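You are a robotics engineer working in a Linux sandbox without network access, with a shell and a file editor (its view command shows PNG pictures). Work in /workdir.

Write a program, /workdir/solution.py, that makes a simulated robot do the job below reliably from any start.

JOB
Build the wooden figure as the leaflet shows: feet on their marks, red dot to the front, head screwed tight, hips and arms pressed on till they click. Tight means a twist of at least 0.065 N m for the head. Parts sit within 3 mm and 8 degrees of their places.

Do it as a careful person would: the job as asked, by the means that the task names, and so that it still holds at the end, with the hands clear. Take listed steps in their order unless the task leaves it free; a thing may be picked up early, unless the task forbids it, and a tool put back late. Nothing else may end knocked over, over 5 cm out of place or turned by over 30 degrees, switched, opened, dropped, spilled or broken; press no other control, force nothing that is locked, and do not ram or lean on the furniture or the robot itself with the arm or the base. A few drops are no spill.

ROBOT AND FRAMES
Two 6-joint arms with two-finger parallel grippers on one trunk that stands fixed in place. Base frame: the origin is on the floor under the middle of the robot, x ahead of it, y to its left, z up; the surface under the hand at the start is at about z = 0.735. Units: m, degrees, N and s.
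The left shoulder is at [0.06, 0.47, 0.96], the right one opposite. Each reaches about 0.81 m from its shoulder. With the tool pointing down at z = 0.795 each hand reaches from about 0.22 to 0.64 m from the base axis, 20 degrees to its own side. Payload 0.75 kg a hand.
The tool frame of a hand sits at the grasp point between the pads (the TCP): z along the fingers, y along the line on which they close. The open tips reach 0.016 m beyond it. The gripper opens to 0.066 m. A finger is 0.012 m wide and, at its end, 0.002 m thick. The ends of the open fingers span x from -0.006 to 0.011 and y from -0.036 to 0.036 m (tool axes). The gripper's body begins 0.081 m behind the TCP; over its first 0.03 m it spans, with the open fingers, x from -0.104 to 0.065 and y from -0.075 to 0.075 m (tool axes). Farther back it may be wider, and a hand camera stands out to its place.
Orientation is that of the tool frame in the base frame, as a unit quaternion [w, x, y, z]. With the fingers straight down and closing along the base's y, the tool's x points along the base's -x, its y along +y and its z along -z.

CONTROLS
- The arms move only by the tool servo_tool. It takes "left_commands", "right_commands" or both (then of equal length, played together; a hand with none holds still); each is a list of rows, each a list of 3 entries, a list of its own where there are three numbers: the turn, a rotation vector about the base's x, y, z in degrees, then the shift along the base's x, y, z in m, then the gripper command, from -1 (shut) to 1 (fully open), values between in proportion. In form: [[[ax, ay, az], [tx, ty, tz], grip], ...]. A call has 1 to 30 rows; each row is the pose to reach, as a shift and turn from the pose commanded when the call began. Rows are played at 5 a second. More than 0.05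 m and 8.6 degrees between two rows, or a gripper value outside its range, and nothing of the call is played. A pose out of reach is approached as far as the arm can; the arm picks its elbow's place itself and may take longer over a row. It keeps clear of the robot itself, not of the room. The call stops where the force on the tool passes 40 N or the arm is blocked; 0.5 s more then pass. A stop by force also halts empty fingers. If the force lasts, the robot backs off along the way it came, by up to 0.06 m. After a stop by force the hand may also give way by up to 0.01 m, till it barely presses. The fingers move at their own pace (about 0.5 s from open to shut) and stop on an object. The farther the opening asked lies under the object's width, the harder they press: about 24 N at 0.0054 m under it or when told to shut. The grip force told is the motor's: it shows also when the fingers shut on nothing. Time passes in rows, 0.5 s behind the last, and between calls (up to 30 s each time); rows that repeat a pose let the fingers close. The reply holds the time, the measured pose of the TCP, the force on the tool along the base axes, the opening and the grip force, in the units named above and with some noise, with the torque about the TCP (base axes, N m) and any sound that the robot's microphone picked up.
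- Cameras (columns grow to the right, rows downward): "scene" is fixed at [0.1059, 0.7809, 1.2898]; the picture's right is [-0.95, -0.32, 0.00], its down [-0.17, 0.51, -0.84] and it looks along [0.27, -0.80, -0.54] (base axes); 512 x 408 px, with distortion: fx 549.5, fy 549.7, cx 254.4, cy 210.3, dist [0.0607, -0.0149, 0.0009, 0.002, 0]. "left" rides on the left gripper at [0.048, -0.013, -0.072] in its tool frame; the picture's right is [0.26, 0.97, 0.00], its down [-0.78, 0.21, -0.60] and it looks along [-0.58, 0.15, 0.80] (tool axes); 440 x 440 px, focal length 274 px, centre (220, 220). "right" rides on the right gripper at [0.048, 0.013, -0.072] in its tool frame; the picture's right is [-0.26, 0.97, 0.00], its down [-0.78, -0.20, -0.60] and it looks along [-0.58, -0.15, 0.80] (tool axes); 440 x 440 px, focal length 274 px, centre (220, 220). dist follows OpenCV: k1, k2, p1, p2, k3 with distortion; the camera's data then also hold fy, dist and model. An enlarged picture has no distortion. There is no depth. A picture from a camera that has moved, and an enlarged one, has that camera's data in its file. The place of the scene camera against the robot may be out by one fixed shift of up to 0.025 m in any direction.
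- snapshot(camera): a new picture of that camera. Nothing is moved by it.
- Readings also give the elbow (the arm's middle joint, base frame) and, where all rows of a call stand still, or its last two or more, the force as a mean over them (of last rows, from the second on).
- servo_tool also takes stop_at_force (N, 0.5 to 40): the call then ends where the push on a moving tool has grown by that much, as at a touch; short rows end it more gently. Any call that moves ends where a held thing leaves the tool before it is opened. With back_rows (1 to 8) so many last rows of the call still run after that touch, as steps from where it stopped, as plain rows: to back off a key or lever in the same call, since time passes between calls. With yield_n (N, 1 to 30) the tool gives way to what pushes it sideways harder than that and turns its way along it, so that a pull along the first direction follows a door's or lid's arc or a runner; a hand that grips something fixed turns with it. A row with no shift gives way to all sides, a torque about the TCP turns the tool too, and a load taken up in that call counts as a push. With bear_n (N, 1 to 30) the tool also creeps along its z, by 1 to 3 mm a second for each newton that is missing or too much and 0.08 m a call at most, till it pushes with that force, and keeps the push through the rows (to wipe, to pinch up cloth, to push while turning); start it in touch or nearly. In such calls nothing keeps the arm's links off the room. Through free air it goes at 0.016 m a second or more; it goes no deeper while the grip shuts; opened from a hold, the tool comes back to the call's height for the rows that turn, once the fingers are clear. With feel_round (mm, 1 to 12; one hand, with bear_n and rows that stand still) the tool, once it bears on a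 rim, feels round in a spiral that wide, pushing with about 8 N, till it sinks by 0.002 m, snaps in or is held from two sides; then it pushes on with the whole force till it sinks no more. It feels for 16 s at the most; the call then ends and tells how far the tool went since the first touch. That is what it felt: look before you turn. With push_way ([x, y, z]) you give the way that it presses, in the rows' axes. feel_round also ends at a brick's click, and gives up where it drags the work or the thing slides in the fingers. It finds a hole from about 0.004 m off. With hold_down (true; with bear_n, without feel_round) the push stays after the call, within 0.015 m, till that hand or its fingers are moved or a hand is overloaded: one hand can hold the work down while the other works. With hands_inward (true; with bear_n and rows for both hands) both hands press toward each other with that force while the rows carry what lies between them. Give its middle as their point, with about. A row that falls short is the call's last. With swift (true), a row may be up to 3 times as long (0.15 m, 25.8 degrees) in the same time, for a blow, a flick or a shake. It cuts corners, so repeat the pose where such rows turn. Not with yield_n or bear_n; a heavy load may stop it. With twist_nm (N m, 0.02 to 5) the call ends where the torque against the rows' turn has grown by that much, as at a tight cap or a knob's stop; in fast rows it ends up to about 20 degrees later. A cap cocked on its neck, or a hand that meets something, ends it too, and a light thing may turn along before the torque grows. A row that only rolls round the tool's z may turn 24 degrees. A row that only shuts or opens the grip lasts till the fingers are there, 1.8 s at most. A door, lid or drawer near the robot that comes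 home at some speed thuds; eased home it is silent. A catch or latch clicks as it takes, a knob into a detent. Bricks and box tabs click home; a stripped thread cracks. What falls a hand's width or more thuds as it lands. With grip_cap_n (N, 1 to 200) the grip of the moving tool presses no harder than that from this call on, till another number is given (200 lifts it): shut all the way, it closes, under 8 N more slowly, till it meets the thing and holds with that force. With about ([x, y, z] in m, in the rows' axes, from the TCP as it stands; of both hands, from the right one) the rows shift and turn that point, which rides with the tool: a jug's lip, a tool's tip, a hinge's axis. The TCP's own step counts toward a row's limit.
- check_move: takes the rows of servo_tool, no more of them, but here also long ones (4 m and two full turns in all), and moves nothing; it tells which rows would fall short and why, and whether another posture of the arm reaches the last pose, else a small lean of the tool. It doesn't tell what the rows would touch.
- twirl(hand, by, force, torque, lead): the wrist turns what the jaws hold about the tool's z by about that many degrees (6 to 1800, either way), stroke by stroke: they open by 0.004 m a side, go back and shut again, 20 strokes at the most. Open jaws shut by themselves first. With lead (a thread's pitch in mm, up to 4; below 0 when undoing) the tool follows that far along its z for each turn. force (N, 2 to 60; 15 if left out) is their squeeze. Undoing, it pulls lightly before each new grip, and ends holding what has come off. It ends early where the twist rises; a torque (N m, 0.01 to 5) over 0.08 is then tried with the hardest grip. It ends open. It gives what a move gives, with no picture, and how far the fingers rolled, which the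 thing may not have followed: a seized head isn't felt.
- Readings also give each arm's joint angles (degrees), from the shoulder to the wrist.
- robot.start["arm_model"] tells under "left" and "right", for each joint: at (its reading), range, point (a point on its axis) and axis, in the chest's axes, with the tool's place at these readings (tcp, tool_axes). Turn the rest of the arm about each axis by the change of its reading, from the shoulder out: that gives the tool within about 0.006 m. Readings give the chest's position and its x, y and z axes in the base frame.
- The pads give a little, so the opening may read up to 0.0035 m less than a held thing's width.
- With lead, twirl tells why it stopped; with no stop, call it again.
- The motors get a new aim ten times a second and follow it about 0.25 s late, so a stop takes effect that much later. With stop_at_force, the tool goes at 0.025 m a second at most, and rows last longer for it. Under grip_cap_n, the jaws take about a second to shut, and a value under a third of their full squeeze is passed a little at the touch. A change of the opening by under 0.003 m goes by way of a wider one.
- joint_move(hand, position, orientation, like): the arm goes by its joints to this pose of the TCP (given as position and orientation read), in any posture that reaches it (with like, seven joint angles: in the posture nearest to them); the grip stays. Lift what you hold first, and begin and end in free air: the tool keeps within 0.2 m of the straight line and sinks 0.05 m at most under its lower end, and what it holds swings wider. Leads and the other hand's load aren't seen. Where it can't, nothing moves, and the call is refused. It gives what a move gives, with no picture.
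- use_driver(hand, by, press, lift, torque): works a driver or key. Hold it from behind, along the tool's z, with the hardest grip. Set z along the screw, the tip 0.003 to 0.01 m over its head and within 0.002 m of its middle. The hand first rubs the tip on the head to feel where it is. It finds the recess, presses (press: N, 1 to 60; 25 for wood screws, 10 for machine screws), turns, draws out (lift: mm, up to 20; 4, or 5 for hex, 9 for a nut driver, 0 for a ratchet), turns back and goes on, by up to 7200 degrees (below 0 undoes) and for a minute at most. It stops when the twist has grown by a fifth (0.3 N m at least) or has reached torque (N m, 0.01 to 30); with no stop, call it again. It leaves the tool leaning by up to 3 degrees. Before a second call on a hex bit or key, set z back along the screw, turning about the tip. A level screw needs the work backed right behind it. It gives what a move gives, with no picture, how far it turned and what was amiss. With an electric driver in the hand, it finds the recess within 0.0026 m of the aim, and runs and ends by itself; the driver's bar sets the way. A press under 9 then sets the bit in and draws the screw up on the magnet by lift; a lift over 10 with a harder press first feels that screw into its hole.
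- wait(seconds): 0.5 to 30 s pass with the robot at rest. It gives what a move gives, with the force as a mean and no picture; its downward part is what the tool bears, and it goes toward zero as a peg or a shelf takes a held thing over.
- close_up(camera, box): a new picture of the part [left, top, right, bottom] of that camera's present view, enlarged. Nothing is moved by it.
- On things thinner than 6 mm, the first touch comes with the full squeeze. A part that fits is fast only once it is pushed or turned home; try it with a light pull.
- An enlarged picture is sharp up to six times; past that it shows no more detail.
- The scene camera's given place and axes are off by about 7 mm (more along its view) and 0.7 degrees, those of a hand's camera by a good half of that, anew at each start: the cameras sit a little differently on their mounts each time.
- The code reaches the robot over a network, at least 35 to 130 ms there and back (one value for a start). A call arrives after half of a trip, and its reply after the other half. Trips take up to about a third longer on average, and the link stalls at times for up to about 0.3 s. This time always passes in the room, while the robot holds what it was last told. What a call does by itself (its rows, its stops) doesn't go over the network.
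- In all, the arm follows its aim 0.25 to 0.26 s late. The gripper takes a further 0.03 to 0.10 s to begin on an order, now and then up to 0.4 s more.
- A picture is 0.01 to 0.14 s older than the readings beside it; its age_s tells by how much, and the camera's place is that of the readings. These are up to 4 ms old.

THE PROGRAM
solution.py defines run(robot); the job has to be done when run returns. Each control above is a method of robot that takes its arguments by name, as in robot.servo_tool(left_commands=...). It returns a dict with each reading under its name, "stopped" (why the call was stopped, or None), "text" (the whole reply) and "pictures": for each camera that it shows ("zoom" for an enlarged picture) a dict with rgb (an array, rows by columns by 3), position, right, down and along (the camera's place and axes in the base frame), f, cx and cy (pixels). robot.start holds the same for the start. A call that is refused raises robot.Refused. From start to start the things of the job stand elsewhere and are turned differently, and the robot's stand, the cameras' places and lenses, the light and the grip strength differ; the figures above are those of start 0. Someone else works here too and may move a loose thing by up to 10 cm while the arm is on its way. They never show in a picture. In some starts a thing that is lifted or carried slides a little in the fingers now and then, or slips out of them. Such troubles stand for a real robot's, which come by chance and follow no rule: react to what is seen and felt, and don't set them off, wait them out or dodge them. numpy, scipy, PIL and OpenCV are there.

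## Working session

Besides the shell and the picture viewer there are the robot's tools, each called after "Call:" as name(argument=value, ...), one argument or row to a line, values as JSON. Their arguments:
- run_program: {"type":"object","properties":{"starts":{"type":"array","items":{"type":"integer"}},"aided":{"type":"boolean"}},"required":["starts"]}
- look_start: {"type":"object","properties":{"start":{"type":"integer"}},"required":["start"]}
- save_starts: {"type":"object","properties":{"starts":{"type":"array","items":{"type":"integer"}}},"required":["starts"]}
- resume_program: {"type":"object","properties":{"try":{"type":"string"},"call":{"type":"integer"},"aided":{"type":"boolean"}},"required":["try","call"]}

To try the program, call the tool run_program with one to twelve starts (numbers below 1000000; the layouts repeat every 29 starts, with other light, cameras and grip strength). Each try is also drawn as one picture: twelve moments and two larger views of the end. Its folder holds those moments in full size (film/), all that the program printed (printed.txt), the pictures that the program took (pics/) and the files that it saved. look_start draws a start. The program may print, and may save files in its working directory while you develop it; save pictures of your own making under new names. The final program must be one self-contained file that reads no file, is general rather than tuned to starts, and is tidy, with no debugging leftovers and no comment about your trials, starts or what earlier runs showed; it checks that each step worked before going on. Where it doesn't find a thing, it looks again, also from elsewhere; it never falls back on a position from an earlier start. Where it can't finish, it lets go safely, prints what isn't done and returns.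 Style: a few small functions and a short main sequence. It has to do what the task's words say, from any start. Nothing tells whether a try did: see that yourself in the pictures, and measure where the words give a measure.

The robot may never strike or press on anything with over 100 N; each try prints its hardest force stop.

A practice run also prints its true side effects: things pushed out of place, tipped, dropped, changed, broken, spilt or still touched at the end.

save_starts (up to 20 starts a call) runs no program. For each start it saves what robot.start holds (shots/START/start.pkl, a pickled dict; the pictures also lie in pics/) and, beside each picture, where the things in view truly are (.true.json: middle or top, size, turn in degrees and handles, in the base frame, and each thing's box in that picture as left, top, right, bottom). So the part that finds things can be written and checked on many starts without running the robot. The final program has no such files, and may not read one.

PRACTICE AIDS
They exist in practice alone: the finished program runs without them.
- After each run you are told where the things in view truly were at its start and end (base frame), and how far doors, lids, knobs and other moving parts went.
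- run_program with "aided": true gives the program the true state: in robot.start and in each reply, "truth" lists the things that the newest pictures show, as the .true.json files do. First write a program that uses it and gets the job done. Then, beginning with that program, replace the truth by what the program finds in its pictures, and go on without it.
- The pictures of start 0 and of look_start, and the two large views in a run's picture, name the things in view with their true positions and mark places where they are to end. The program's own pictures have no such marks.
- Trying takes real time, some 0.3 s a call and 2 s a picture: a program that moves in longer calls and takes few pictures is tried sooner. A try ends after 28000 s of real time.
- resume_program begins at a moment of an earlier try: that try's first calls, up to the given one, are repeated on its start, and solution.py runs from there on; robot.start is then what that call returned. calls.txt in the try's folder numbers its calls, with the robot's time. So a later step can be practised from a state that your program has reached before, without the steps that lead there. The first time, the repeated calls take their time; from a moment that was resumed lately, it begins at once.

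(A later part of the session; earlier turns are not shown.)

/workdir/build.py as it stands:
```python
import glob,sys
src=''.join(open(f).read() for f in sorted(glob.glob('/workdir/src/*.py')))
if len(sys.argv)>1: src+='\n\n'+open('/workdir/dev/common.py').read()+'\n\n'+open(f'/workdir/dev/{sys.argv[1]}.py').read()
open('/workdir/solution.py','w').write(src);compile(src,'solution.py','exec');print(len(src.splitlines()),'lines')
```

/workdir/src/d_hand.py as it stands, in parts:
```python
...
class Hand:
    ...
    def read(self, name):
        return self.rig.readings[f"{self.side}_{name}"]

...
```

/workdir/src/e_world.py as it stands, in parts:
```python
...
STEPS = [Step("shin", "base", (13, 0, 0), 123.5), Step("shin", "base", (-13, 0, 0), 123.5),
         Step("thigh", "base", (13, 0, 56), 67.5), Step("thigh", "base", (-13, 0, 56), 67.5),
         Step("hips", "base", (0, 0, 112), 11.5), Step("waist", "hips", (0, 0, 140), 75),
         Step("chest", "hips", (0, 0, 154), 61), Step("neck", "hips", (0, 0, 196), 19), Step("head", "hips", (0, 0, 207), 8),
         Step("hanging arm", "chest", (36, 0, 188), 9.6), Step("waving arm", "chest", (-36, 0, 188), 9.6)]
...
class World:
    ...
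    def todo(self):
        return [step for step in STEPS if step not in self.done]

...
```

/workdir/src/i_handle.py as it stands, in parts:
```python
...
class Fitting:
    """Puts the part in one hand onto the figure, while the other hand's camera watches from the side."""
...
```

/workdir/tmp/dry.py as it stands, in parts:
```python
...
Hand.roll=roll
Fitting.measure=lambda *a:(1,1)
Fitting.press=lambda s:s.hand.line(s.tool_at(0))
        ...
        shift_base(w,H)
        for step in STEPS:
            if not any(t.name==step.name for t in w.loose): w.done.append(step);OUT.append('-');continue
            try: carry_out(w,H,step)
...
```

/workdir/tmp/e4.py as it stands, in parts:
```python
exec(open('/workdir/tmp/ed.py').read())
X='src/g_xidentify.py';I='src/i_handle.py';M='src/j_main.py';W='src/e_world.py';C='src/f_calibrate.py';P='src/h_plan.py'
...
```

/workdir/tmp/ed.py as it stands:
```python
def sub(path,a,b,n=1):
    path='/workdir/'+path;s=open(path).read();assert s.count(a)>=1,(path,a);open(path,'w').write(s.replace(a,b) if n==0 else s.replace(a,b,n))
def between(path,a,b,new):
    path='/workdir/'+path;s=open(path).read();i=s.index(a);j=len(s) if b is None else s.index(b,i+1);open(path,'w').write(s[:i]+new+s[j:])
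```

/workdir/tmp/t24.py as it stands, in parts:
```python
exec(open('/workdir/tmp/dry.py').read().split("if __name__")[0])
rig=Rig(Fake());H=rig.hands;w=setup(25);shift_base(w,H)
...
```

```bash
cd /workdir && cat src/i_handle.py
```

```text
# ---------------------------------------------------------------- picking parts up and putting them on

TIGHT = 0.11
COARSE, FINE = [0.008, 0.006, 0.004, 0.003, 0.002], [0.003, 0.002, 0.0012, 0.0007, 0.0005]


def turns_of(name):
    """Turns about its upright axis that leave a part as it is."""
    return spin(2, rad(ALL_ROUND if name in ROUND else [0, 180] if name == "hips" else [0]))


def refind(world, hand, thing, reaches):
    """Corrects the pose of a loose part from a close look; tells how much of its outline was found."""
    view = hand.look(thing.middle, 0.022 + norm(thing.skin - thing.middle, axis=1).max())
    tilt, height = (0.04, 0.002) if hand.other.held else (0.008, 0.0007)
    return refine(world, [view], thing, [tilt, tilt, 0.06, 0.004, 0.004, height], reaches)


def grasp(world, plan):
    """Closes the fingers on a part, after closer and closer looks at it."""
    hand, thing, world.handled = plan.hand, plan.thing, plan.thing
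    hand.open_to(plan.width + SPARE)
    travel(world, hand, backed(thing.pose @ plan.grasp, APPROACH), 0.003)
    if refind(world, hand, thing, COARSE + FINE[2:]) < 0.36 and not hand.other.held:
        raise Trouble(f"the {thing.name} is not where it was")
    hand.settle(backed(thing.pose @ plan.grasp, 0.018), 0.002, 2)
    refind(world, hand, thing, FINE)
    hand.line(backed(thing.pose @ plan.grasp, 0.002), 0.008)
    hand.settle(thing.pose @ plan.grasp, 0.001)
    hand.open_to(0)
    if not -0.0045 < hand.opening - plan.width < 0.003:
        raise Trouble(f"the fingers did not get hold of the {thing.name}")
    hand.held, hand.hold = thing, inv(hand.tool) @ thing.pose @ plan.grasp @ inv(plan.held)
    hand.hold[1, 3] = inv(plan.held)[1, 3]


def pick(world, plan):
    """Takes a part, lifts it unless it is on the figure, and passes it on if so planned; gives the last plan."""
    hand, thing = plan.hand, plan.thing
    travel_home(world, hand.other)
    grasp(world, plan)
    if not world.holds(thing.name, thing.pose):
        hand.line(raised(hand.tool, 0.03), 0.008)
    if plan.then:
        travel(world, hand, plan.goal @ inv(hand.hold), 0.002)
        origin, thing.pose = thing.pose, hand.tool @ hand.hold
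        try:
            grasp(world, plan.then)
            let_go(hand)
            travel_home(world, hand)
        finally:
            thing.pose = origin
    return plan.then or plan


def let_go(hand):
    if hand.held:
        hand.held.pose, hand.held = hand.tool @ hand.hold, None
    hand.open_to(hand.opening + 0.009)
    hand.line(backed(hand.tool, 0.045))


def set_down(world, hand, goal):
    """Puts the held thing on the table at the goal pose."""
    thing, tool = hand.held, goal @ inv(hand.hold)
    travel(world, hand, raised(tool, 0.02), 0.002)
    hand.settle(raised(tool, 0.004), 0.0015, 2)
    hand.line(raised(tool, -0.002 if thing.name == "base" else 0), 0.003)
    let_go(hand)
    thing.pose = placed(goal, np.r_[thing.pose[:2, 3], goal[2, 3]])


def put_away(world, hand):
    """Sets the held thing down where it came from or at a free spot; failing that, right below the hand."""
    thing = hand.held
    goals = np.concatenate([thing.pose[None]] + (resting_poses(world, thing) if thing.name != "base" else []))
    score = place_merit(world, hand, thing, goals @ inv(hand.hold), np.full(len(goals), hand.opening + 0.003), 0.01)
    for goal in goals[np.argsort(0.02 * np.arange(len(goals)) - score - goals[:, 2, 2])[:3]]:
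        with suppress(Trouble):
            hand.line(raised(hand.tool, 0.012))
            set_down(world, hand, goal)
        if not hand.held:
            return
    load = apply(hand.tool, np.vstack([load_of(thing, hand.hold), BALLS[:, :3]]))
    drops = np.arange(0, 0.4, 0.002)
    blocked = world.room([thing]).distance(load - drops[:, None, None] * UP).min(1) < 0.002
    with suppress(Trouble):
        hand.line(raised(hand.tool, -drops[blocked.argmax()]), 0.004, touching=True)
    let_go(hand)


def empty_hands(world, hands):
    """Lets go safely of whatever the hands hold."""
    for hand in sorted(hands, key=lambda hand: hand.held is not None):
        if hand.held and hand.opening > 0.0015 and not world.holds(hand.held.name, hand.tool @ hand.hold):
            put_away(world, hand)
        elif hand.held or hand.grip == -1:
            let_go(hand)


def move_over(world, plans):
    """Carries out the best of the plans to put a thing elsewhere on the table; tells whether there was one."""
    plan = best_of(world, plans)
    if plan:
        pick(world, plan)
        set_down(world, plan.hand, plan.goal)
        if refind(world, plan.hand, plan.thing, COARSE + FINE[2:]) < 0.42:
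            raise Trouble(f"the {plan.thing.name} does not rest as it was put down")
    return plan is not None


def shift_base(world, hands):
    """Takes the bare base by its rods and sets it where both hands work well, facing the robot."""
    base, parts, ground = Thing("base", world.base), world.loose, world.ground
    world.base, world.loose = None, parts + [base]
    try:
        site = base_site(world, base)
        if norm(site - base.pose[:3, 3]) > 0:
            world.ground = np.where(norm((MAP - site)[..., :2], axis=2) < 0.095, np.nan, ground)
            for part in itertools.compress(parts, in_the_way(parts, site)):
                move_over(world, relay_plans(world, hands, part, partial(standing_plans, world, hands)))
        rim = cKDTree(base.skin)
        for _ in range(3):
            if not move_over(world, base_plans(world, hands, base, site)):
                break
            parts = [part for part in parts if rim.query(part.skin)[0].min() > 0.004]
    finally:
        with suppress(Trouble):
            empty_hands(world, hands)
        world.base, world.loose, world.ground = settled(base.pose), parts, ground


def make_way(world, hands, thing):
    """Moves the nearest of a part's neighbours elsewhere; tells whether one could be moved."""
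    others = sorted(world.loose, key=lambda other: norm(other.middle - thing.middle))[1:]
    return any(move_over(world, relay_plans(world, hands, other, partial(standing_plans, world, hands)))
               for other in others if norm(other.middle - thing.middle) < 0.17)


def fetch(world, hands, step):
    """Takes a part with a grasp that serves for the step: at once, from the other hand, or after moving things over."""
    things = [thing for thing in world.loose if thing.name == step.name]
    placed_on = [thing for thing in things if world.holds(thing.name, thing.pose)]
    goals = world.seat(step) @ turns_of(step.name)
    if placed_on:
        things, goals = placed_on, goals[[norm(turn_of(goals @ inv(placed_on[0].pose)), axis=1).argmin()]]
    direct, handed = (partial(planner, world, hands, goals=goals, step=step) for planner in (plans_for, handover_plans))
    for _ in range(5):
        for planner in [direct] if placed_on else [direct, handed]:
            plan = best_of(world, [plan for thing in things for plan in planner(thing)])
            if plan:
                return pick(world, plan)
        moved = not placed_on and any(move_over(world, relay_plans(world, hands, thing, onward))
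                                      for onward in (direct, partial(standing_plans, world, hands)) for thing in things)
        if not moved and not (world.setbacks and make_way(world, hands, things[0])):
            break
    raise Trouble(f"there is no way to bring the {step.name} to the figure")


class Fitting:
    """Puts the part in one hand onto the figure, while the other hand's camera watches from the side."""

    def __init__(self, world, plan, step):
        self.world, self.hand, self.thing, self.step = world, plan.hand, plan.thing, step
        self.turn, self.slide = inv(world.seat(step)) @ plan.goal, step.slide / 1000
        self.bias, self.post, self.views = np.zeros(6), None, []

    def tool_at(self, height):
        """The tool pose that holds the part in line, at a height above its seat."""
        return self.world.seat(self.step) @ shift(0, 0, height) @ self.turn @ inv(self.hand.hold)

    def miss(self):
        """Where the part is, as a turn and shift from its seat in the seat's axes."""
        return gap(self.turn, inv(self.world.seat(self.step)) @ self.hand.tool @ self.hand.hold)

    def measure(self, windows, reaches, yaw_spread=0.02):
        """Fits the figure and the held part to pictures of the windows (hand, point, radius)."""
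        world, hand = self.world, self.hand
        self.views = views = [looker.look(point, radius) for looker, point, radius in windows]
        part, pivot = hand.tool @ hand.hold, shift(*windows[0][1])
        around = [(BACKGROUND[thing.name], thing.pose) for thing in world.loose if thing is not self.thing]

        def base(x):
            return nudge(pivot, x[:6]) @ inv(pivot) @ world.base

        def scene(x):
            things = [(self.thing.shape, nudge(part, x[6:12]))] + world.bodies(base(x), x[18:]) + around
            return [view.bodies(things, nudge(view.camera, x[12:18] * (looker is not hand)))
                    for view, (looker, _, _) in zip(views, windows)]

        spread = np.r_[0.004, 0.004, yaw_spread, [0.003] * 2, 0.002, [0.05] * 3, [0.002] * 3, [0.004] * 3, [0.002] * 3, SLACK]
        result = fit(views, scene, spread, reaches, np.r_[np.zeros(12), self.bias, world.slack])
        world.base, world.slack = base(result.x), result.x[18:]
        hand.hold, self.bias = inv(hand.tool) @ nudge(part, result.x[6:12]), result.x[12:18]
        for view in views[1:]:
            view.camera = nudge(view.camera, self.bias)
        if self.thing.name in ROUND:
            self.turn = spin(2, heading((inv(world.seat(self.step)) @ hand.tool @ hand.hold)[:, 0]))
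        return share([s[0] for s in result.support]), share([b for s in result.support for b in s[1:2 + len(world.done)]])

    def close_look(self, reaches=FINE):
        hand, name = self.hand, self.thing.name
        point = (hand.tool @ hand.hold)[:3, 3] + (-0.005 if name.endswith("arm") else 0.008) * UP
        windows = [(looker, point, 0.035 if name in ("neck", "waist") else 0.05) for looker in (hand, hand.other)]
        if name.endswith("arm"):
            windows = [(hand, point - 0.025 * UP, 0.07), (hand.other, point, 0.025),
                       (hand.other, apply(self.world.base, 0.18 * UP), 0.07)]
        return self.measure(windows, reaches, 0.02 if self.step.support == "base" else 0.002)

    def faces_front(self):
        """Whether the last pictures show the part's toe or red dot where it is taken to be; if not, notes where it is."""
        part, turn = Thing(self.thing.name, self.hand.tool @ self.hand.hold), 0.0
        if part.name == "shin":
            turn = toe_turn(self.views, part, [thing for thing in self.world.figure + self.world.loose if thing is not self.thing])
        elif part.name == "chest" and dot_balance(self.views, part) < -0.6:
            turn = np.pi
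        if abs(turn) < rad(12):
            return True
        self.hand.hold = self.hand.hold @ spin(2, turn)
        return False

    def look_at_marks(self):
        """Takes the base's turn from its marks alone, since the parts on it have play."""
        world = self.world
        marks, parts = apply(world.base, np.array([0, 0.009, 0])), world.background()[1:]
        views = [looker.look(marks, 0.04) for looker in (self.hand, self.hand.other)]

        def scene(x):
            things = [(SHAPES["base"][:2], world.base @ spin(2, x[0]))] + parts
            return [view.bodies(things, view.camera @ shift(*slip, 0)) for view, slip in zip(views, x[1:].reshape(2, 2))]

        result = fit(views, scene, [0.03] + [0.002] * 4, FINE)
        if share([support[0] for support in result.support]) > 0.5:
            world.base = world.base @ spin(2, result.x[0])

    def watch(self):
        """Brings the other hand to its post, and takes the measure of the figure and the part."""
        world, hand, seated = self.world, self.hand, self.tool_at(0)
        passes = np.array([hand.tool, self.tool_at(self.slide / 2), seated, backed(seated, 0.045)])
        tip = min(world.tip(self.step), (hand.tool @ hand.hold)[:3, 3], key=lambda point: point[2])
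        self.post = observer_post(world, hand, passes, tip)
        travel(world, hand.other, self.post, 0.01)
        centre = (world.tip(self.step) + world.base[:3, 3]) / 2
        windows = [(looker, centre + 0.01 * UP, 0.07 + 0.7 * (centre[2] - DISC)) for looker in (hand, hand.other)]
        if self.measure(windows, COARSE)[1] < 0.3:
            raise Trouble("the figure is not where it should be")
        if self.step.support != "base":
            self.look_at_marks()
        found, _ = self.close_look()
        if not self.faces_front() or found < 0.3:
            raise Trouble(f"the {self.thing.name} is not in the fingers as it should be")

    def approach(self):
        """Brings the part over the tip and lines it up."""
        world, hand = self.world, self.hand
        confirm_base(world, hand.other)
        travel(world, hand, self.tool_at(self.slide + 0.016), 0.003)
        self.watch()
        hand.settle(self.tool_at(self.slide + 0.006), 0.0015, 2)

    def follow(self):
        """Takes a close look; a part that is no longer in the fingers as it was is lifted clear of the tip."""
        if self.close_look()[0] < 0.3 and self.close_look(COARSE + FINE[2:])[0] < 0.4:
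            self.hand.line(raised(self.hand.tool, self.slide + 0.016 - self.miss()[5]), 0.006)
            raise Trouble(f"the {self.thing.name} has slipped in the fingers")

    def engage(self):
        """Lowers the part till the tip is inside it; later tries probe along the watching camera's line of sight."""
        hand, sight = self.hand, unit((self.views[1].camera[:3, 3] - self.world.tip(self.step)) * [1, 1, 0])
        for offset in (0, 0, 1.3, -1.3, 0, 2.3, -2.3, 1.3, -1.3, 0):
            self.follow()
            aside = shift(*sight * offset / 1000)
            hand.settle(aside @ self.tool_at(self.slide + 0.003), 0.0008, 3)
            hand.line(aside @ self.tool_at(self.slide - 0.007), 0.003, touching=True)
            self.follow()
            depth, off_line = self.slide - self.miss()[5], norm(self.miss()[3:5])
            if depth > 0.0015 and off_line < (0.0024 if depth < 0.004 else 0.004):
                return
            hand.line(raised(hand.tool, max(0.007, depth + 0.004)))
        raise Trouble(f"the {self.thing.name} does not go on")

    def lower(self, height):
        """Slides the part down to a height above its seat, in stages.

        Where it sticks, it is lined up anew and pushed a little farther; a round part that keeps sticking
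        is left to slide the last bit by itself.
        """
        jams = 0
        while jams < 10:
            stage = max(self.miss()[5] - 0.025, height)
            self.hand.line(self.tool_at(stage - 0.002 * min(jams, 4)), 0.006, touching=True)
            if self.miss()[5] > max(stage, 0) + 0.005:
                self.hand.line(self.tool_at(self.miss()[5] + 0.003))
                self.follow()
                self.hand.settle(self.tool_at(self.miss()[5]), 0.0008, 2)
                jams += 1
                if self.thing.name in SLIDING and jams > 1 and self.miss()[5] < min(0.025, self.slide - 0.008):
                    return
            elif stage == height:
                return
        raise Trouble(f"the {self.thing.name} does not slide down")

    def press(self):
        """Pushes the part down harder and harder, keeping it in line, till it has clicked."""
        lead = np.zeros(6)
        for depth in np.arange(0.003, 0.04, 0.004):
            self.hand.line(nudge(self.tool_at(-depth), lead), 0.004, touching=True)
            if self.hand.rig.clicks > self.world.clicks:
                return self.hand.line(self.tool_at(0))
            lead[:5] += 0.7 * gap(self.hand.tool, self.tool_at(0))[:5]
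        raise Trouble(f"the {self.thing.name} does not click")

    def check(self, leeway):
        """Looks whether the part, now let go, sits in its place and is turned by no more than the leeway."""
        travel(self.world, self.hand.other, self.post, 0.01)
        if self.thing.name in SLIDING:
            self.thing.pose = self.world.seat(self.step) @ self.turn
        self.hand.hold = inv(self.hand.tool) @ self.thing.pose
        found, _ = self.close_look(COARSE[2:3] + FINE)
        self.thing.pose, miss = self.hand.tool @ self.hand.hold, self.miss()
        if found < 0.3 or not self.world.holds(self.thing.name, self.thing.pose) or not self.faces_front():
            raise Trouble(f"the {self.thing.name} is not on the figure as it should be")
        return norm(miss[3:]) < 0.0028 and abs(miss[2]) < leeway


def swept_by(hand):
    """Joint angles that the last joint passes in a whole stroke."""
    return np.c_[np.tile(hand.q[:5], (12, 1)), rad(np.arange(-165, 180, 30))]


def steady(world, hand):
    """Takes hold of the figure by its hips, clear of the other hand's strokes."""
    hips, grasps = world.figure[5], grasps_of("hips", "steady")
    room = Room([world.room().tree.data, arm_skin(hand.other, swept_by(hand.other), 0.04)])
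    tools = hips.pose @ grasps.tool
    score = merit(hand, room, np.stack([backed(tools, back) for back in (0, 0.02, APPROACH + 0.01)], 1), grasps.width + SPARE)
    score -= grasps.penalty + abs(lean_of(tools) - 70) / 60
    if score.max() == -np.inf:
        raise Trouble("the hips cannot be held")
    grasp, width = grasps.tool[score.argmax()], grasps.width[score.argmax()]
    hand.open_to(width + SPARE)
    travel(world, hand, backed(hips.pose @ grasp, APPROACH + 0.01), 0.003)
    hand.line(backed(hips.pose @ grasp, 0.002), 0.008)
    hand.settle(hips.pose @ grasp, 0.001)
    hand.open_to(0)
    if abs(hand.opening - width) > 0.006:
        raise Trouble("the fingers did not get hold of the hips")


def screw_on(world, hand):
    """Turns the head in long strokes till a fresh grip can no longer turn it with the tightening twist."""
    grip, width = raised(hand.tool, -0.003), hand.opening
    steady(world, hand.other)
    trial = False
    for stroke in range(16):
        angle, step = (rad(40), 4) if trial else (rad(160) - hand.q[5], 18)
        firm = "torque" in (hand.roll(angle, step, twist_nm=TIGHT)["stopped"] or "")
        if firm and trial:
            return
        trial = firm
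        hand.open_to(width + 0.013)
        hand.roll(rad(-150) - hand.q[5], 23)
        hand.settle(grip @ spin(2, heading((inv(grip) @ hand.tool)[:, 0])), 0.0025, 2)
        hand.open_to(0)
        if abs(hand.opening - width) > 0.004:
            raise Trouble("the head is not between the fingers")
    raise Trouble("the head does not get tight")
```

```bash
cd /workdir && cat src/e_world.py; cat tmp/dry0.py; cat dev/common.py
```

```text
# ---------------------------------------------------------------- the table top, and moving clear of it

def gripper_balls():
    """Balls (x, y, z, radius, side of the finger that carries it) which fill a shut gripper, in m."""
    balls = []
    for z, s in itertools.product((14.5, 11, 6, 0, -8, -18, -30, -45, -60), (1, -1)):
        t = (16 - z) / 42
        r = max(1.5, 1.2 + 7.3 * t)
        balls += [(x, s * (0.7 + 11.7 * t), z, r, s) for x in np.linspace(0.8 * r - 1.3 - 15.5 * t, 8.9 + 9.2 * t - 0.8 * r, 3)]
    balls += [(x, y, -94, 14, 0) for x in (-18, 18) for y in np.linspace(-65, 65, 8)]
    balls += [(0, y, -112, 30, 0) for y in (-48, -20, 20, 48)]
    balls += [(x, 0, -119, 34, 0) for x in (-80, -50)] + [(50, y, -84, 19, 0) for y in (-13, 13)]
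    balls += [(0, 0, z, 46, 0) for z in (-130, -165, -200)]
    return np.array(balls) * [0.001, 0.001, 0.001, 0.001, 1]


BALLS = gripper_balls()
BALL_SKIN = unit(ball(1)[::3])


def gripper_centres(tools, openings):
    return apply(tools, BALLS[:, :3] + np.multiply.outer(openings, np.outer(BALLS[:, 4], [0, 0.5, 0])))


def arm_balls(hand, q, opening):
    """Centres and radii of balls that fill the gripper and the forearm at the joint angles q (n x 6)."""
    elbow, wrist, tool = (hand.stand @ T for T in links(hand.side, q + hand.offsets))
    forearm = np.linspace(wrist[:, :3, 3], elbow[:, :3, 3], 6, axis=1)[:, 1:]
    return np.concatenate([gripper_centres(tool, opening), forearm], 1), np.r_[BALLS[:, 3], [0.045] * 5]


class Thing:
    def __init__(self, name, pose):
        self.name, self.pose, self.shape = name, pose, SHAPES[name]

    @property
    def skin(self):
        return apply(self.pose, skin_of(self.shape))

    @property
    def middle(self):
        points = self.skin
        return (points.min(0) + points.max(0)) / 2


class Room:
    """What a hand has to keep clear of: points of things, the table and the robot's own stand."""

    def __init__(self, points):
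        self.tree = cKDTree(np.vstack(points + [[0, 0, 0]]))

    def distance(self, points, limit=0.08, lift=0.0):
        near = np.minimum(self.tree.query(points, distance_upper_bound=limit)[0], limit)
        stand = norm(np.maximum(points[..., ::2] - STAND, 0), axis=-1)
        column = np.hypot(norm(abs(points[..., :2]) - [0.06, 0.47], axis=-1), np.maximum(points[..., 2] - 0.97, 0))
        floor = points[..., 2] - TABLE
        return np.min([near, floor + lift * (floor > 0.0019), stand, column - 0.08], 0)

    def clearance(self, hand, q, opening, load=None, lift=0.0):
        """The least gap at each of the joint angles q; load holds points that ride on the tool."""
        centres, radii = arm_balls(hand, q, opening)
        small = radii < 0.0125
        gaps = [(self.distance(centres[:, small], 0.04, lift) - radii[small]).min(1),
                (self.distance(centres[:, ~small], 0.078) - radii[~small] - 0.003).min(1)]
        if load is not None:
            gaps.append(self.distance(apply(hand.tool_at(q), load), 0.03).min(1))
        return np.min(gaps, 0)


def arm_skin(hand, q, opening, margin=0.012):
    centres, radii = arm_balls(hand, np.reshape(q, (-1, 6)), opening)
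    return thinned((centres[:, :, None] + (radii[:, None, None] + margin) * BALL_SKIN).reshape(-1, 3), 0.008)


# A part, what it goes onto, its place in the figure (mm), and how far it slides down from the tip that it meets.
Step = namedtuple("Step", "name support place slide")
STEPS = [Step("shin", "base", (13, 0, 0), 123.5), Step("shin", "base", (-13, 0, 0), 123.5),
         Step("thigh", "base", (13, 0, 56), 67.5), Step("thigh", "base", (-13, 0, 56), 67.5),
         Step("hips", "base", (0, 0, 112), 11.5), Step("waist", "hips", (0, 0, 140), 75),
         Step("chest", "hips", (0, 0, 154), 61), Step("neck", "hips", (0, 0, 196), 19), Step("head", "hips", (0, 0, 207), 8),
         Step("hanging arm", "chest", (36, 0, 188), 9.6), Step("waving arm", "chest", (-36, 0, 188), 9.6)]
SLIDING, CLICKING = ("thigh", "waist", "neck"), ("hips", "hanging arm", "waving arm")
ROUND = (*SLIDING, "head")
SLACK = np.array([0.006, 0.006, 0.035, 0.0004, 0.0004, 0.0004, 0.008, 0.008, 0.06, 0.0003, 0.0003, 0.0004])


def frames_of(base, slack):
    """The figure's frame as the base, the hips and the chest carry it, given the slack of the last two."""
    hips = base @ shift(0, 0, 0.118) @ twist(slack[:6]) @ shift(0, 0, -0.118)
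    return {"base": base, "hips": hips, "chest": hips @ shift(0, 0, 0.175) @ twist(slack[6:]) @ shift(0, 0, -0.175)}


def ceiling():
    """Points above all that may be on the table, with the leaflet at its back."""
    x, y = grid(np.arange(0.2, 0.8, 0.012), np.arange(-0.4, 0.6, 0.012))
    return np.c_[x, y, np.clip(0.88 + 1.6 * (x - 0.5) + 0.9 * np.maximum(-0.2 - y, 0), 0.88, 1.02)]


class World:
    """The base's pose, the steps that are done on it, the loose parts, and points of everything else."""

    def __init__(self):
        self.base, self.slack, self.done, self.loose = None, np.zeros(12), [], []
        self.fixed, self.ground, self.handled = ceiling(), None, None
        self.clicks = self.setbacks = self.reopened = 0

    @property
    def todo(self):
        return [step for step in STEPS if step not in self.done]

    def bodies(self, base, slack):
        """The (shape, pose) of the base and the parts on it; the neck has too much play to be traced."""
        frames = frames_of(base, slack)
        return [(SHAPES["base"], base)] + [
            ((BACKGROUND if step.name == "neck" else SHAPES)[step.name],
             frames.get(step.name, frames[step.support]) @ shift(*np.array(step.place) / 1000)) for step in self.done]

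    @property
    def figure(self):
        if self.base is None:
            return []
        names = ["base"] + [step.name for step in self.done]
        return [Thing(name, pose) for name, (_, pose) in zip(names, self.bodies(self.base, self.slack))]

    def built_shape(self):
        """The lumps of the parts on the base, in the base's frame."""
        return [Lump(apply(pose, lump.points) * 1000, lump.kind, lump.traced)
                for shape, pose in self.bodies(np.eye(4), self.slack)[1:] for lump in shape]

    def seat(self, step):
        """The pose that the step's part is to have: on its support, and square to the base."""
        seat = frames_of(self.base, self.slack)[step.support] @ shift(*np.array(step.place) / 1000)
        return seat @ spin(2, heading((inv(seat) @ self.base)[:, 0]))

    def tip(self, step):
        return apply(self.seat(step), UP * (step.slide - 8.6 * step.name.endswith("arm")) / 1000)

    def holds(self, name, pose):
        """Whether a part at this pose is on the rod, spine or peg where the next step wants it."""
        step = self.todo[0]
        if self.base is None or name != step.name:
            return False
        offset = apply(inv(self.seat(step)), pose[:3, 3])
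        return norm(offset[:2]) < 0.004 and -0.006 < offset[2] < step.slide / 1000 - 0.002

    def finish(self, thing):
        """Notes that a loose part is in its place, which completes the next step."""
        self.loose.remove(thing)
        self.done.append(self.todo[0])
        self.base, self.setbacks = settled(self.base), 0

    def reopen(self, step):
        """Takes a step as not yet done, and gives its part, which now counts as loose."""
        self.done.remove(step)
        self.loose.append(Thing(step.name, self.seat(step)))
        self.reopened += 1
        return self.loose[-1]

    def room(self, without=(), hand=None):
        """The obstacles but for some things; with a hand, its other hand is one of them."""
        points = [self.fixed] + [thing.skin for thing in self.figure + self.loose if thing not in without]
        return Room(points + ([arm_skin(hand.other, hand.other.q, hand.other.opening)] if hand else []))

    def background(self, without=()):
        return [(BACKGROUND[thing.name], thing.pose) for thing in self.figure + self.loose if thing not in without]


def level(base):
    """The base's pose as it stands flat on the table."""
    return shift(*base[:2, 3], DISC) @ spin(2, heading(base[:, 0]))


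def perched(base):
    """Whether the base rests on something else than the table."""
    return base[2, 3] > DISC + 0.0035


def settled(base):
    return base if perched(base) else level(base)


def load_of(thing, hold):
    """Sparse points of a thing in the frame of the tool that holds it."""
    return thinned(apply(hold, skin_of(thing.shape)), 0.007)


def home(hand):
    """A pose high up at the side, from which the camera overlooks the middle of the table."""
    return placed(tool_turn(78 * SIDE[hand.side], -3), [0.28, -0.36 * SIDE[hand.side], 1.08])


def detours(hand, T):
    """Joint angles of poses above the pose T, behind it, nearer to the shoulder, and up and aside."""
    inward = unit((shoulder(hand.side) - T[:3, 3]) * [1, 1, 0])
    ways = [height * UP - back * T[:3, 2] + near * inward for height, back, near in [
        (0.05, 0, 0), (0.02, 0.05, 0), (0.11, 0, 0), (0, 0.12, 0), (0.08, 0.04, 0.04), (0.18, 0, 0.03), (0.24, 0, 0.08)]]
    q, room = hand.solve(placed(T, T[:3, 3] + np.vstack([ways, rings([(0.05, 0.05), (0.15, 0.08)], count=6)])))
    return list(q[room > 0])


def route(hand, room, start, goal, opening, load=None):
    """The shortest of a few joint paths that keeps a margin, save near its ends, or None."""
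    ends, rest = np.array([start, goal]), hand.solve(home(hand))[0]
    at_ends, places = room.clearance(hand, ends, opening, load), hand.tool_at(ends)[:, :3, 3]
    checked = {}

    def clear(a, b, margin):
        key = a.tobytes() + b.tobytes()
        if key not in checked:
            q = hand.spaced([a, b], 0.014, 5)
            away = norm(hand.tool_at(q)[:, None, :3, 3] - places, axis=2)
            gaps = room.clearance(hand, q, opening, load)
            checked[key] = gaps[gaps <= (np.minimum(at_ends, 0.012) - 0.002 + 0.2 * away).min(1)].min(initial=1)
        return checked[key] > margin

    for margin in (0.02, 0.009, 0.003):
        if clear(start, goal, margin):
            return hand.spaced([start, goal], 0.028, 6)
        first, last = ([q] + [d for d in detours(hand, hand.tool_at(q)) if clear(q, d, margin)] for q in ends)
        choices = [[a, *middle, b] for a in first for b in last for middle in ([], [rest], [(a + b + rest) / 3])]
        choices.sort(key=lambda c: (abs(np.diff([start, *c, goal], axis=0)) * [3, 3, 2, 1, 1, 0.7]).max(1).sum())
        for corners in choices:
            if all(clear(a, b, margin) for a, b in itertools.pairwise(corners)):
                return hand.spaced([start, *corners, goal], 0.028, 6)


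def travel(world, hand, goal, within=0.004, has_priority=True):
    """Takes a hand to a pose along a free path; the other hand makes way where it has to."""
    q, reach = hand.solve(goal)
    if reach < -rad(3):
        raise Trouble(f"a place is out of the {hand.side} hand's reach")
    if norm(gap(hand.tool, goal) * [0.05, 0.05, 0.05, 1, 1, 1]) < within:
        return
    load = load_of(hand.held, hand.hold) if hand.held else None
    path = route(hand, world.room([hand.held], hand), hand.q, q, hand.opening, load)
    if path is None and has_priority and hand.other.grip > -1:
        travel(world, hand.other, home(hand.other), 0.025, has_priority=False)
        path = route(hand, world.room([hand.held], hand), hand.q, q, hand.opening, load)
    if path is None:
        raise Trouble(f"there is no free path for the {hand.side} hand")
    hand.play(path)
    if hand.settle(goal, within) > within + 0.008:
        raise Trouble(f"the {hand.side} hand did not get to its place")


def travel_home(world, hand):
    travel(world, hand, home(hand), 0.025)
exec(open('/workdir/tmp/lib.py').read())
from tools_truth import truth
class Fake:
    class Refused(Exception): pass
    def __init__(s):
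        s.start={}
        for side in SIDE:
            T=placed(tool_turn(25*SIDE[side],10),[0.3,-0.38*SIDE[side],1.08]);s.put(s.start,side,T);s.start[side+'_grip_width']=0.066
    @staticmethod
    def put(d,side,T):
        d[side+'_position']=T[:3,3].tolist();d[side+'_orientation']=np.roll(Rotation.from_matrix(T[:3,:3]).as_quat(),1).tolist()
# ======== DEV ========
import pickle,time,traceback,os,sys
np.set_printoptions(precision=2,suppress=True,linewidth=200)
MM=np.array([57.2958]*3+[1000]*3)
class D: n=0;calls=0;rig=None;truth={};log=None;tag='';views=[];save_fits=True
def dbg(*a):
    if D.log is None: D.log=open('log.txt','a',buffering=1)
    print(f"[{D.calls} {D.rig.readings.get('time_s',0) if D.rig else 0:.0f}s cpu{time.process_time():.0f}]",*a,file=D.log)
_call=Rig.call
def call(self,control,**k):
    D.rig=self;r=_call(self,control,**k);D.calls+=1
    for t in r.get('truth') or []: D.truth[(t['name'],)+((tuple(np.round(t['centre'],2)),) if t['name'] in('thigh','shin with foot') else ())]=t
    extra=[l for l in r['text'].split('\n') if l and not l.startswith(('stops so far','time_s','left_','right_','chest ','left joints allow','right joints allow','truth')) ]
    if control in('snapshot','close_up'): extra=[l for l in extra if 'click' in l or 'sound' in l or 'thud' in l]
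    if extra or r['stopped']: dbg('   ',control,{a:b for a,b in k.items() if 'commands' not in a},r['stopped'],' | '.join(extra)[:600])
    return r
Rig.call=call
def overlay(view,bodies):
    im=view.rgb.copy()
    for r in visible_edges(view,bodies,6):
        u=view.project(apply(bodies[int(r[0])][1],r[2:5]));cv2.circle(im,tuple(np.rint(u*8).astype(int)),7,[(0,255,0),(255,0,255),(255,0,0),(0,255,255),(255,0,0)][int(r[1])],-1,cv2.LINE_AA,3)
    return im[::-1,::-1].copy()
def shot(name,ims):
    os.makedirs('dbg',exist_ok=True);D.n+=1
    cv2.imwrite(f'dbg/{D.calls:04d}_{D.n:03d}_{name}.jpg',np.hstack(ims)[...,::-1],[1,88])
def checkpoint(name,rig,world,**extra):
    st=dict(hands=[{k:v for k,v in h.__dict__.items() if k not in('rig','held','look')} for h in rig.hands],held=[world.loose.index(h.held) if h.held in world.loose else None for h in rig.hands],
            things=[{k:v for k,v in t.__dict__.items() if k!='shape'} for t in world.loose],ndone=len(world.done),done=[STEPS.index(s) for s in world.done],world={k:v for k,v in world.__dict__.items() if k not in('done','loose','handled')},handled=world.loose.index(world.handled) if world.handled in world.loose else None,
            readings={k:v for k,v in rig.readings.items() if k not in('pictures','arm_model') and 'times' not in k},calls=D.calls,clicks=rig.clicks,extra=extra)
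    pickle.dump(st,open(f'ck_{D.calls:04d}_{name}.pkl','wb'));dbg('CHECKPOINT',name,D.calls)
def restore(robot,path):
    st=pickle.load(open(path,'rb'));robot.start.update({**st['readings'],**robot.start});rig=Rig(robot);world=World();D.calls=st['calls'];D.rig=rig;rig.clicks=st['clicks']
    things=[]
    for d in st['things']: t=Thing(d['name'],d['pose']);t.__dict__.update(d);things.append(t)
    world.__dict__.update(st['world'])
    world.done=[STEPS[k] for k in st.get('done',range(st['ndone']))];world.loose=things;world.handled=None if st.get('handled') is None else things[st['handled']]
    for h,d,k in zip(rig.hands,st['hands'],st['held']): h.__dict__.update(d);h.held=None if k is None else things[k]
    return rig,world,st['extra']
def tr(name):
    t=[t for t in D.rig.readings.get('truth') or [] if t['name']==name]
    return t and (t[0]['centre'],t[0].get('yaw'),t[0].get('tilt'))
NAMES={'shin with foot':'shin','thigh':'thigh','waist ball':'waist','chest piece':'chest','neck':'neck','hips with spine':'hips','head':'head','hanging arm':'hanging arm','waving arm':'waving arm'}
def truth_world(world,truth):
    world.loose=[];fixed=[]
    for t in truth:
        n=NAMES.get(t['name']);c=t['centre'];R=spin(2,rad(t.get('yaw',0)+180))
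        if n and n.endswith('arm'):
            mid=(11.9,-43.6) if n[0]=='h' else (-34.9,20.4)
            world.loose.append(Thing(n,shift(c[0],c[1],.7425)@R@spin(0,np.pi/2)@shift(-mid[0]/1e3,0,-mid[1]/1e3)))
        elif n:
            h={'shin':56,'thigh':56,'waist':14,'chest':42,'neck':11,'hips':103,'head':34}[n]/2000
            world.loose.append(Thing(n,shift(*c)@R@spin(0,rad(t['tilt']))@shift(0,-.009*(n=='shin'),-h)))
        elif 'board' in t['name']:
            s=t['size'];fixed.append(apply(shift(c[0],c[1],TABLE)@R,Lump(box((-s[0]*500,s[0]*500),(-s[1]*500,s[1]*500),(0,12))).skin))
        elif t['name']=='leaflet':
            u,v=np.mgrid[-.21:.21:.008,-1:1:.02];fixed.append(apply(shift(c[0],c[1],TABLE)@R,np.c_[u.ravel(),v.ravel()*.0965,(1-abs(v.ravel()))*.265]))
        elif 'shirt' in t['name']:
            u,v=np.mgrid[-.12:.12:.008,-.11:.11:.008];fixed.append(np.c_[c[0]+u.ravel(),c[1]+v.ravel(),0*u.ravel()+.8])
    world.fixed=np.vstack(fixed)
def fdebug(): pass
def wrap_log(owner,name,fmt):
    f=getattr(owner,name) if owner else globals()[name]
    def g(*a,**k):
        r=f(*a,**k);s=fmt(r,*a,**k)
        if s: dbg(name,s)
        return r
    if owner: setattr(owner,name,g)
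    else: globals()[name]=g
def on_figure():
    T=D.rig.readings.get('truth') or [];b=[t for t in T if t['name']=='figure base']
    if b: D.base=b[0]
    if not hasattr(D,'base'): return ''
    B=shift(*D.base['centre'][:2],DISC)@spin(2,rad(D.base['yaw']+180));o=[]
    for t in T:
        p=apply(inv(B),np.array(t['centre']))*1e3
        if t['name'] in NAMES and norm(p[:2])<(90 if p[2]>60 else 40): o.append(f"{t['name'][:3]}({p[0]:.0f},{p[1]:.0f},{p[2]:.0f} y{(t.get('yaw',0)-D.base['yaw']+180)%360-180:.0f} t{t.get('tilt')})")
    return f"base{D.base['centre'][:2]} y{D.base['yaw']} "+' '.join(o)
def mlog(r,s,*a,**k):
    w,h=s.world,s.hand;things=[(s.thing.shape,h.tool@h.hold)]+w.bodies(w.base,w.slack)
    shot(s.thing.name.split()[0],[overlay(v,v.bodies(things)) for n,v in enumerate(s.views)])
    return f'{np.round(r,2)} miss {s.miss()*MM} hips {w.slack[:3]*57.3} chest {w.slack[6:9]*57.3}'
wrap_log(Fitting,'measure',mlog)
_lm=Fitting.look_at_marks
def lam(s):
    b=s.world.base;V=[];L=Hand.look;Hand.look=lambda *a:V.append(L(*a)) or V[-1]
    try: _lm(s)
    finally: Hand.look=L
    shot('marks',[overlay(v,v.bodies([(SHAPES['base'][:2],s.world.base)]+s.world.background()[1:])) for v in V]);dbg('marks',f'{deg(heading(b[:,0]))-180:.1f} -> {deg(heading(s.world.base[:,0]))-180:.1f}',tr('figure base'))
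Fitting.look_at_marks=lam
wrap_log(None,'toe_turn',lambda r,*a:f'{deg(r):.0f}')
wrap_log(Fitting,'engage',lambda r,s:f'miss {s.miss()*MM}')
wrap_log(Fitting,'lower',lambda r,s,h:f'{h} miss {s.miss()*MM}')
wrap_log(Fitting,'check',lambda r,s,l:f'{"OK" if r else "OFF"} {s.step.name} miss {s.miss()*MM} TRUE {on_figure()}')
wrap_log(Hand,'roll',lambda r,h,a,s,**k:k and f'{deg(a):.0f} q6 {deg(h.q[5]):.0f} z {h.tool[2,3]:.4f} M {h.read("moment")}')
wrap_log(None,'set_down',lambda r,w,h,g:f'at {g[:3,3]} miss')
wrap_log(None,'grasp',lambda r,w,p:f'{p.thing.name} width {p.hand.opening*1e3:.1f}/{p.width*1e3:.1f} hold err {gap(inv(p.held),p.hand.hold)*MM} skew {deg(norm(turn_of(p.held@inv(p.grasp)))):.0f}')
wrap_log(None,'best_of',lambda p,w,P:(f'{p.thing.name} {p.hand.side} score {p.score:.2f} at {p.thing.middle} lean {lean_of(p.thing.pose@p.grasp):.0f}->{lean_of(p.goal@p.grasp):.0f} goal {p.goal[:3,3]}'+(' HANDOVER' if p.then else '') if p else f'none of {len(P)}'))
def flog(r,w,h,e=None):
    return w.base is not None and (f'{h.side} '+(f'{gap(w.base,r[0])*MM}' if r else 'NOT FOUND'))
wrap_log(None,'find_base',flog)
_refind=refind
def refind(world,hand,thing,reaches):
    p=thing.pose.copy();look=hand.look;V=[];hand.look=lambda *a:V.append(look(*a)) or V[-1]
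    try: r=_refind(world,hand,thing,reaches)
    finally: del hand.look
    shot('find',[overlay(V[0],V[0].bodies([(thing.shape,thing.pose)]+world.background([thing])))]);dbg('refind',thing.name,round(r,2),gap(p,thing.pose)*MM);return r
def pack(V): return [(None,{k:x for k,x in v.__dict__.items() if k in('rgb','f','centre','size','camera','cast')},[T for _,T in v.fingers]+[inv(v.camera)@T for _,T in v.other_hand]) for v in V]
_map=map_table
def map_table(world,views): D.wide=views;return _map(world,views)
_adopt=adopt_parts
def adopt_parts(world,views,spots):
    before=[(t.name,t.pose) for t in world.loose];_adopt(world,views,spots);o=[]
    T=[t for t in D.truth.values() if t['name'] in NAMES]
    for g in world.loose:
        t=min(T,key=lambda t:norm(t['centre'][:2]-g.middle[:2])) if T else None;tl=deg(np.arccos(np.clip(g.pose[2,2],-1,1)))
        if t and (NAMES[t['name']]!=g.name or norm(t['centre'][:2]-g.middle[:2])>.02 or abs(tl-t['tilt'])>3): o.append(f"{g.name} {tl:.0f} vs {t['name']} {t['tilt']}")
    dbg('adopt spots',len(spots),'missing',missing_parts(world),'odd',o)
    if not before or o or missing_parts(world): pickle.dump((pack(D.wide+views),list(D.truth.values()),world.base,len(world.done)),open(f'survey_{D.calls:04d}.pkl','wb'))
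_init=Trouble.__init__
def tinit(self,*a):
    _init(self,*a);dbg('TROUBLE',*a,[f.name for f in traceback.extract_stack()[:-1] if f.filename.endswith('solution.py') and f.name not in('g','run','<genexpr>')][-5:],'TRUE',on_figure())
    D.troubles.append(str(a[0])[:40])
Trouble.__init__=tinit
D.troubles=[]
class Cap(BaseException): pass
def staged(name,label):
    f=globals()[name]
    def g(world,hands,*a):
        checkpoint(label(world),hands[0].rig,world);return f(world,hands,*a)
    globals()[name]=g
staged('carry_out',lambda w:f'step{len(w.done)}');staged('shift_base',lambda w:'shift');staged('survey',lambda w:'survey');staged('clear_hands',lambda w:'clear')
_build=build
def build(world,hands):
    stage,D.stage=getattr(D,'stage',None),None
    if D.rig and (D.rig.readings['time_s']-D.t0>getattr(D,'limit',1700) or D.troubles and D.troubles.count(D.troubles[-1])>=3): raise Cap
    try:
        if stage is None: return _build(world,hands)
        if stage=='clear': return _build(world,hands)
        if stage=='survey': survey(world,hands)
        if stage in('survey','shift') and not world.done: shift_base(world,hands)
        if missing_parts(world): survey(world,hands)
        while world.todo: carry_out(world,hands,world.todo[0])
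    except Trouble: raise
    except Exception: dbg('EXC',traceback.format_exc());raise
_run=run
def run(robot):
    global Rig,World
    if robot.start['time_s']>1:
        import glob
        for path in sorted(glob.glob('/workdir/runs/*/ck_*_*.pkl'),reverse=True):
            r=pickle.load(open(path,'rb'))['readings']
            if abs(r['time_s']-robot.start['time_s'])<3 and norm(np.r_[r['left_position'],r['right_position']]-np.r_[robot.start['left_position'],robot.start['right_position']])<0.002: break
        else: print('no checkpoint');return
        rig,world,_=restore(robot,path);D.stage=path.split('_')[-1][:-4];dbg('RESUME',path);Rig,World=(lambda r:rig),(lambda:world)
    D.t0=robot.start['time_s']
    try: _run(robot)
    except Cap: print('CAPPED')
    dbg('END',on_figure())
```

```bash
cd /workdir && cp -r src bak/ctx9_start && python3 build.py full && python3 - <<'E'
exec(open('tmp/ed.py').read())
s=open('tmp/dry.py').read()
s=s.replace("Fitting.measure=lambda *a:(1,1)","""class _V:
    def __init__(s,h): s.camera=h.tool
def _m(s,*a):
    s.views=[_V(s.hand),_V(s.hand.other)];return 1,1
Fitting.measure=_m""")
s=s.replace("""        for step in STEPS:
            if not any""","""        while w.todo:
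            step=w.todo[0]
            if not any""")
open('tmp/dry.py','w').write(s)
E
cat tmp/lib.py | head -30; (timeout 500 python3 tmp/dry.py 21 22 23 24 &  timeout 500 python3 tmp/dry.py 26 27 28 15; wait)
```

```text
2363 lines
import glob,pickle,sys
exec(''.join(open(f).read() for f in sorted(glob.glob('/workdir/src/*.py'))))
np.set_printoptions(precision=2,suppress=True,linewidth=200)
def load(path):
    data,truth=pickle.load(open(path,'rb'))[:2];views=[]
    for side,d,poses in data:
        v=View.__new__(View);v.__dict__.update(d)
        if v.f<280: v.cast=colour_cast(v.rgb)
        v.fingers=list(zip(PLAIN_FINGERS,poses[:2]));v.other_hand=[(s,v.camera@T) for s,T in zip(PLAIN_FINGERS+[GRIPPER_BODY],poses[2:])];views.append(v)
    return views,truth
def sheet(ims,cols,scale=1,path='/workdir/tmp/m.png'):
    ims=[cv2.resize(np.ascontiguousarray(i),None,fx=scale,fy=scale,interpolation=cv2.INTER_AREA) for i in ims];ims+=[ims[0]*0]*(-len(ims)%cols)
    cv2.imwrite(path,np.vstack([np.hstack(ims[k:k+cols]) for k in range(0,len(ims),cols)])[...,::-1])
exec(open('/workdir/dev/common.py').read().split('def fdebug')[0].split("def tr(name)")[1].split('\n',3)[3])
STARTS=(0,1,3,4,5,6,11,13,18,19,21)
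def tworld(truth):
    w=World();truth_world(w,truth);return w
def overlay(view,bodies,step=5):
    im=view.rgb.copy()
    for r in visible_edges(view,bodies,step):
        u=view.project(apply(bodies[int(r[0])][1],r[2:5]));cv2.circle(im,tuple(np.rint(u*8).astype(int)),7,[(0,255,0),(255,0,255),(255,0,0),(0,255,255),(255,0,0)][int(r[1])],-1,cv2.LINE_AA,3)
    return im[::-1,::-1].copy()
26 26s n0.498 bas>L4.6(0.32,0.07,0 n0.483) shiL4.6 shiL4.6 thiL4.7 thiL4.7 hipR4.5 waiR4.1 cheL3.9 necR3.9 hea>R4.1 heaL4.1 hanL3.3 wavR3.8
21 30s n0.625 wav>L4.5 bas>L4.6(0.32,-0.04,0 n0.500) shiR4.5 shiR3.6 thiR4.7 thiL4.2 hipR4.5 waiR4.4 cheR4.6 necR3.7 heaR4.8 hanL2.9 wavL3.7
22 25s n0.499 shiL4.6 shiR4.0 thiL4.7 thiL4.7 hipR4.4 waiR4.2 cheR4.3 necL3.9 hea>R4.6 heaL4.7 hanL3.3 wavR3.8
23 24s n0.554 bas>R4.6(0.32,-0.07,0 n0.479) shiR4.6 shiR4.4 thiL4.7 thiL4.7 hipL4.0 waiR4.4 cheR4.6 necL3.9 heaR4.8 hanL3.2 wavR3.9
27 60s n0.562 shi>L4.6 bas>L4.6(0.31,0.05,0 n0.486) shiL4.6 shiR4.6 thiL4.7 thiL4.7 hipR4.5 waiR4.4 che>R4.5 cheR4.6 necR3.5 hea>R4.6 heaL4.6 hanHL9.1 wavR3.9
24 24s n0.515 bas>R4.6(0.31,-0.03,0 n0.504) shiL4.6 shiL4.3 thiR4.7 thiL4.7 hipR4.5 waiL4.0 cheR4.6 necR4.0 heaR4.8 hanL3.3 wavR3.8
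28 19s n0.538 bas>L4.6(0.32,-0.04,0 n0.505) shiL4.6 shiR3.2 thiL4.7 thiL4.7 hipR4.5 waiR4.4 cheR4.4 necR3.9 heaR4.8 hanL3.3 -
15 30s n0.579 bas>R4.6(0.34,-0.05,0 n0.503) shiL4.5 shi>L4.6 shiR4.6 thiL4.7 thiR3.8 hipL3.4 waiR3.4 cheR4.1 necR4.0 heaR4.8 hanL3.0 wavR3.9
```

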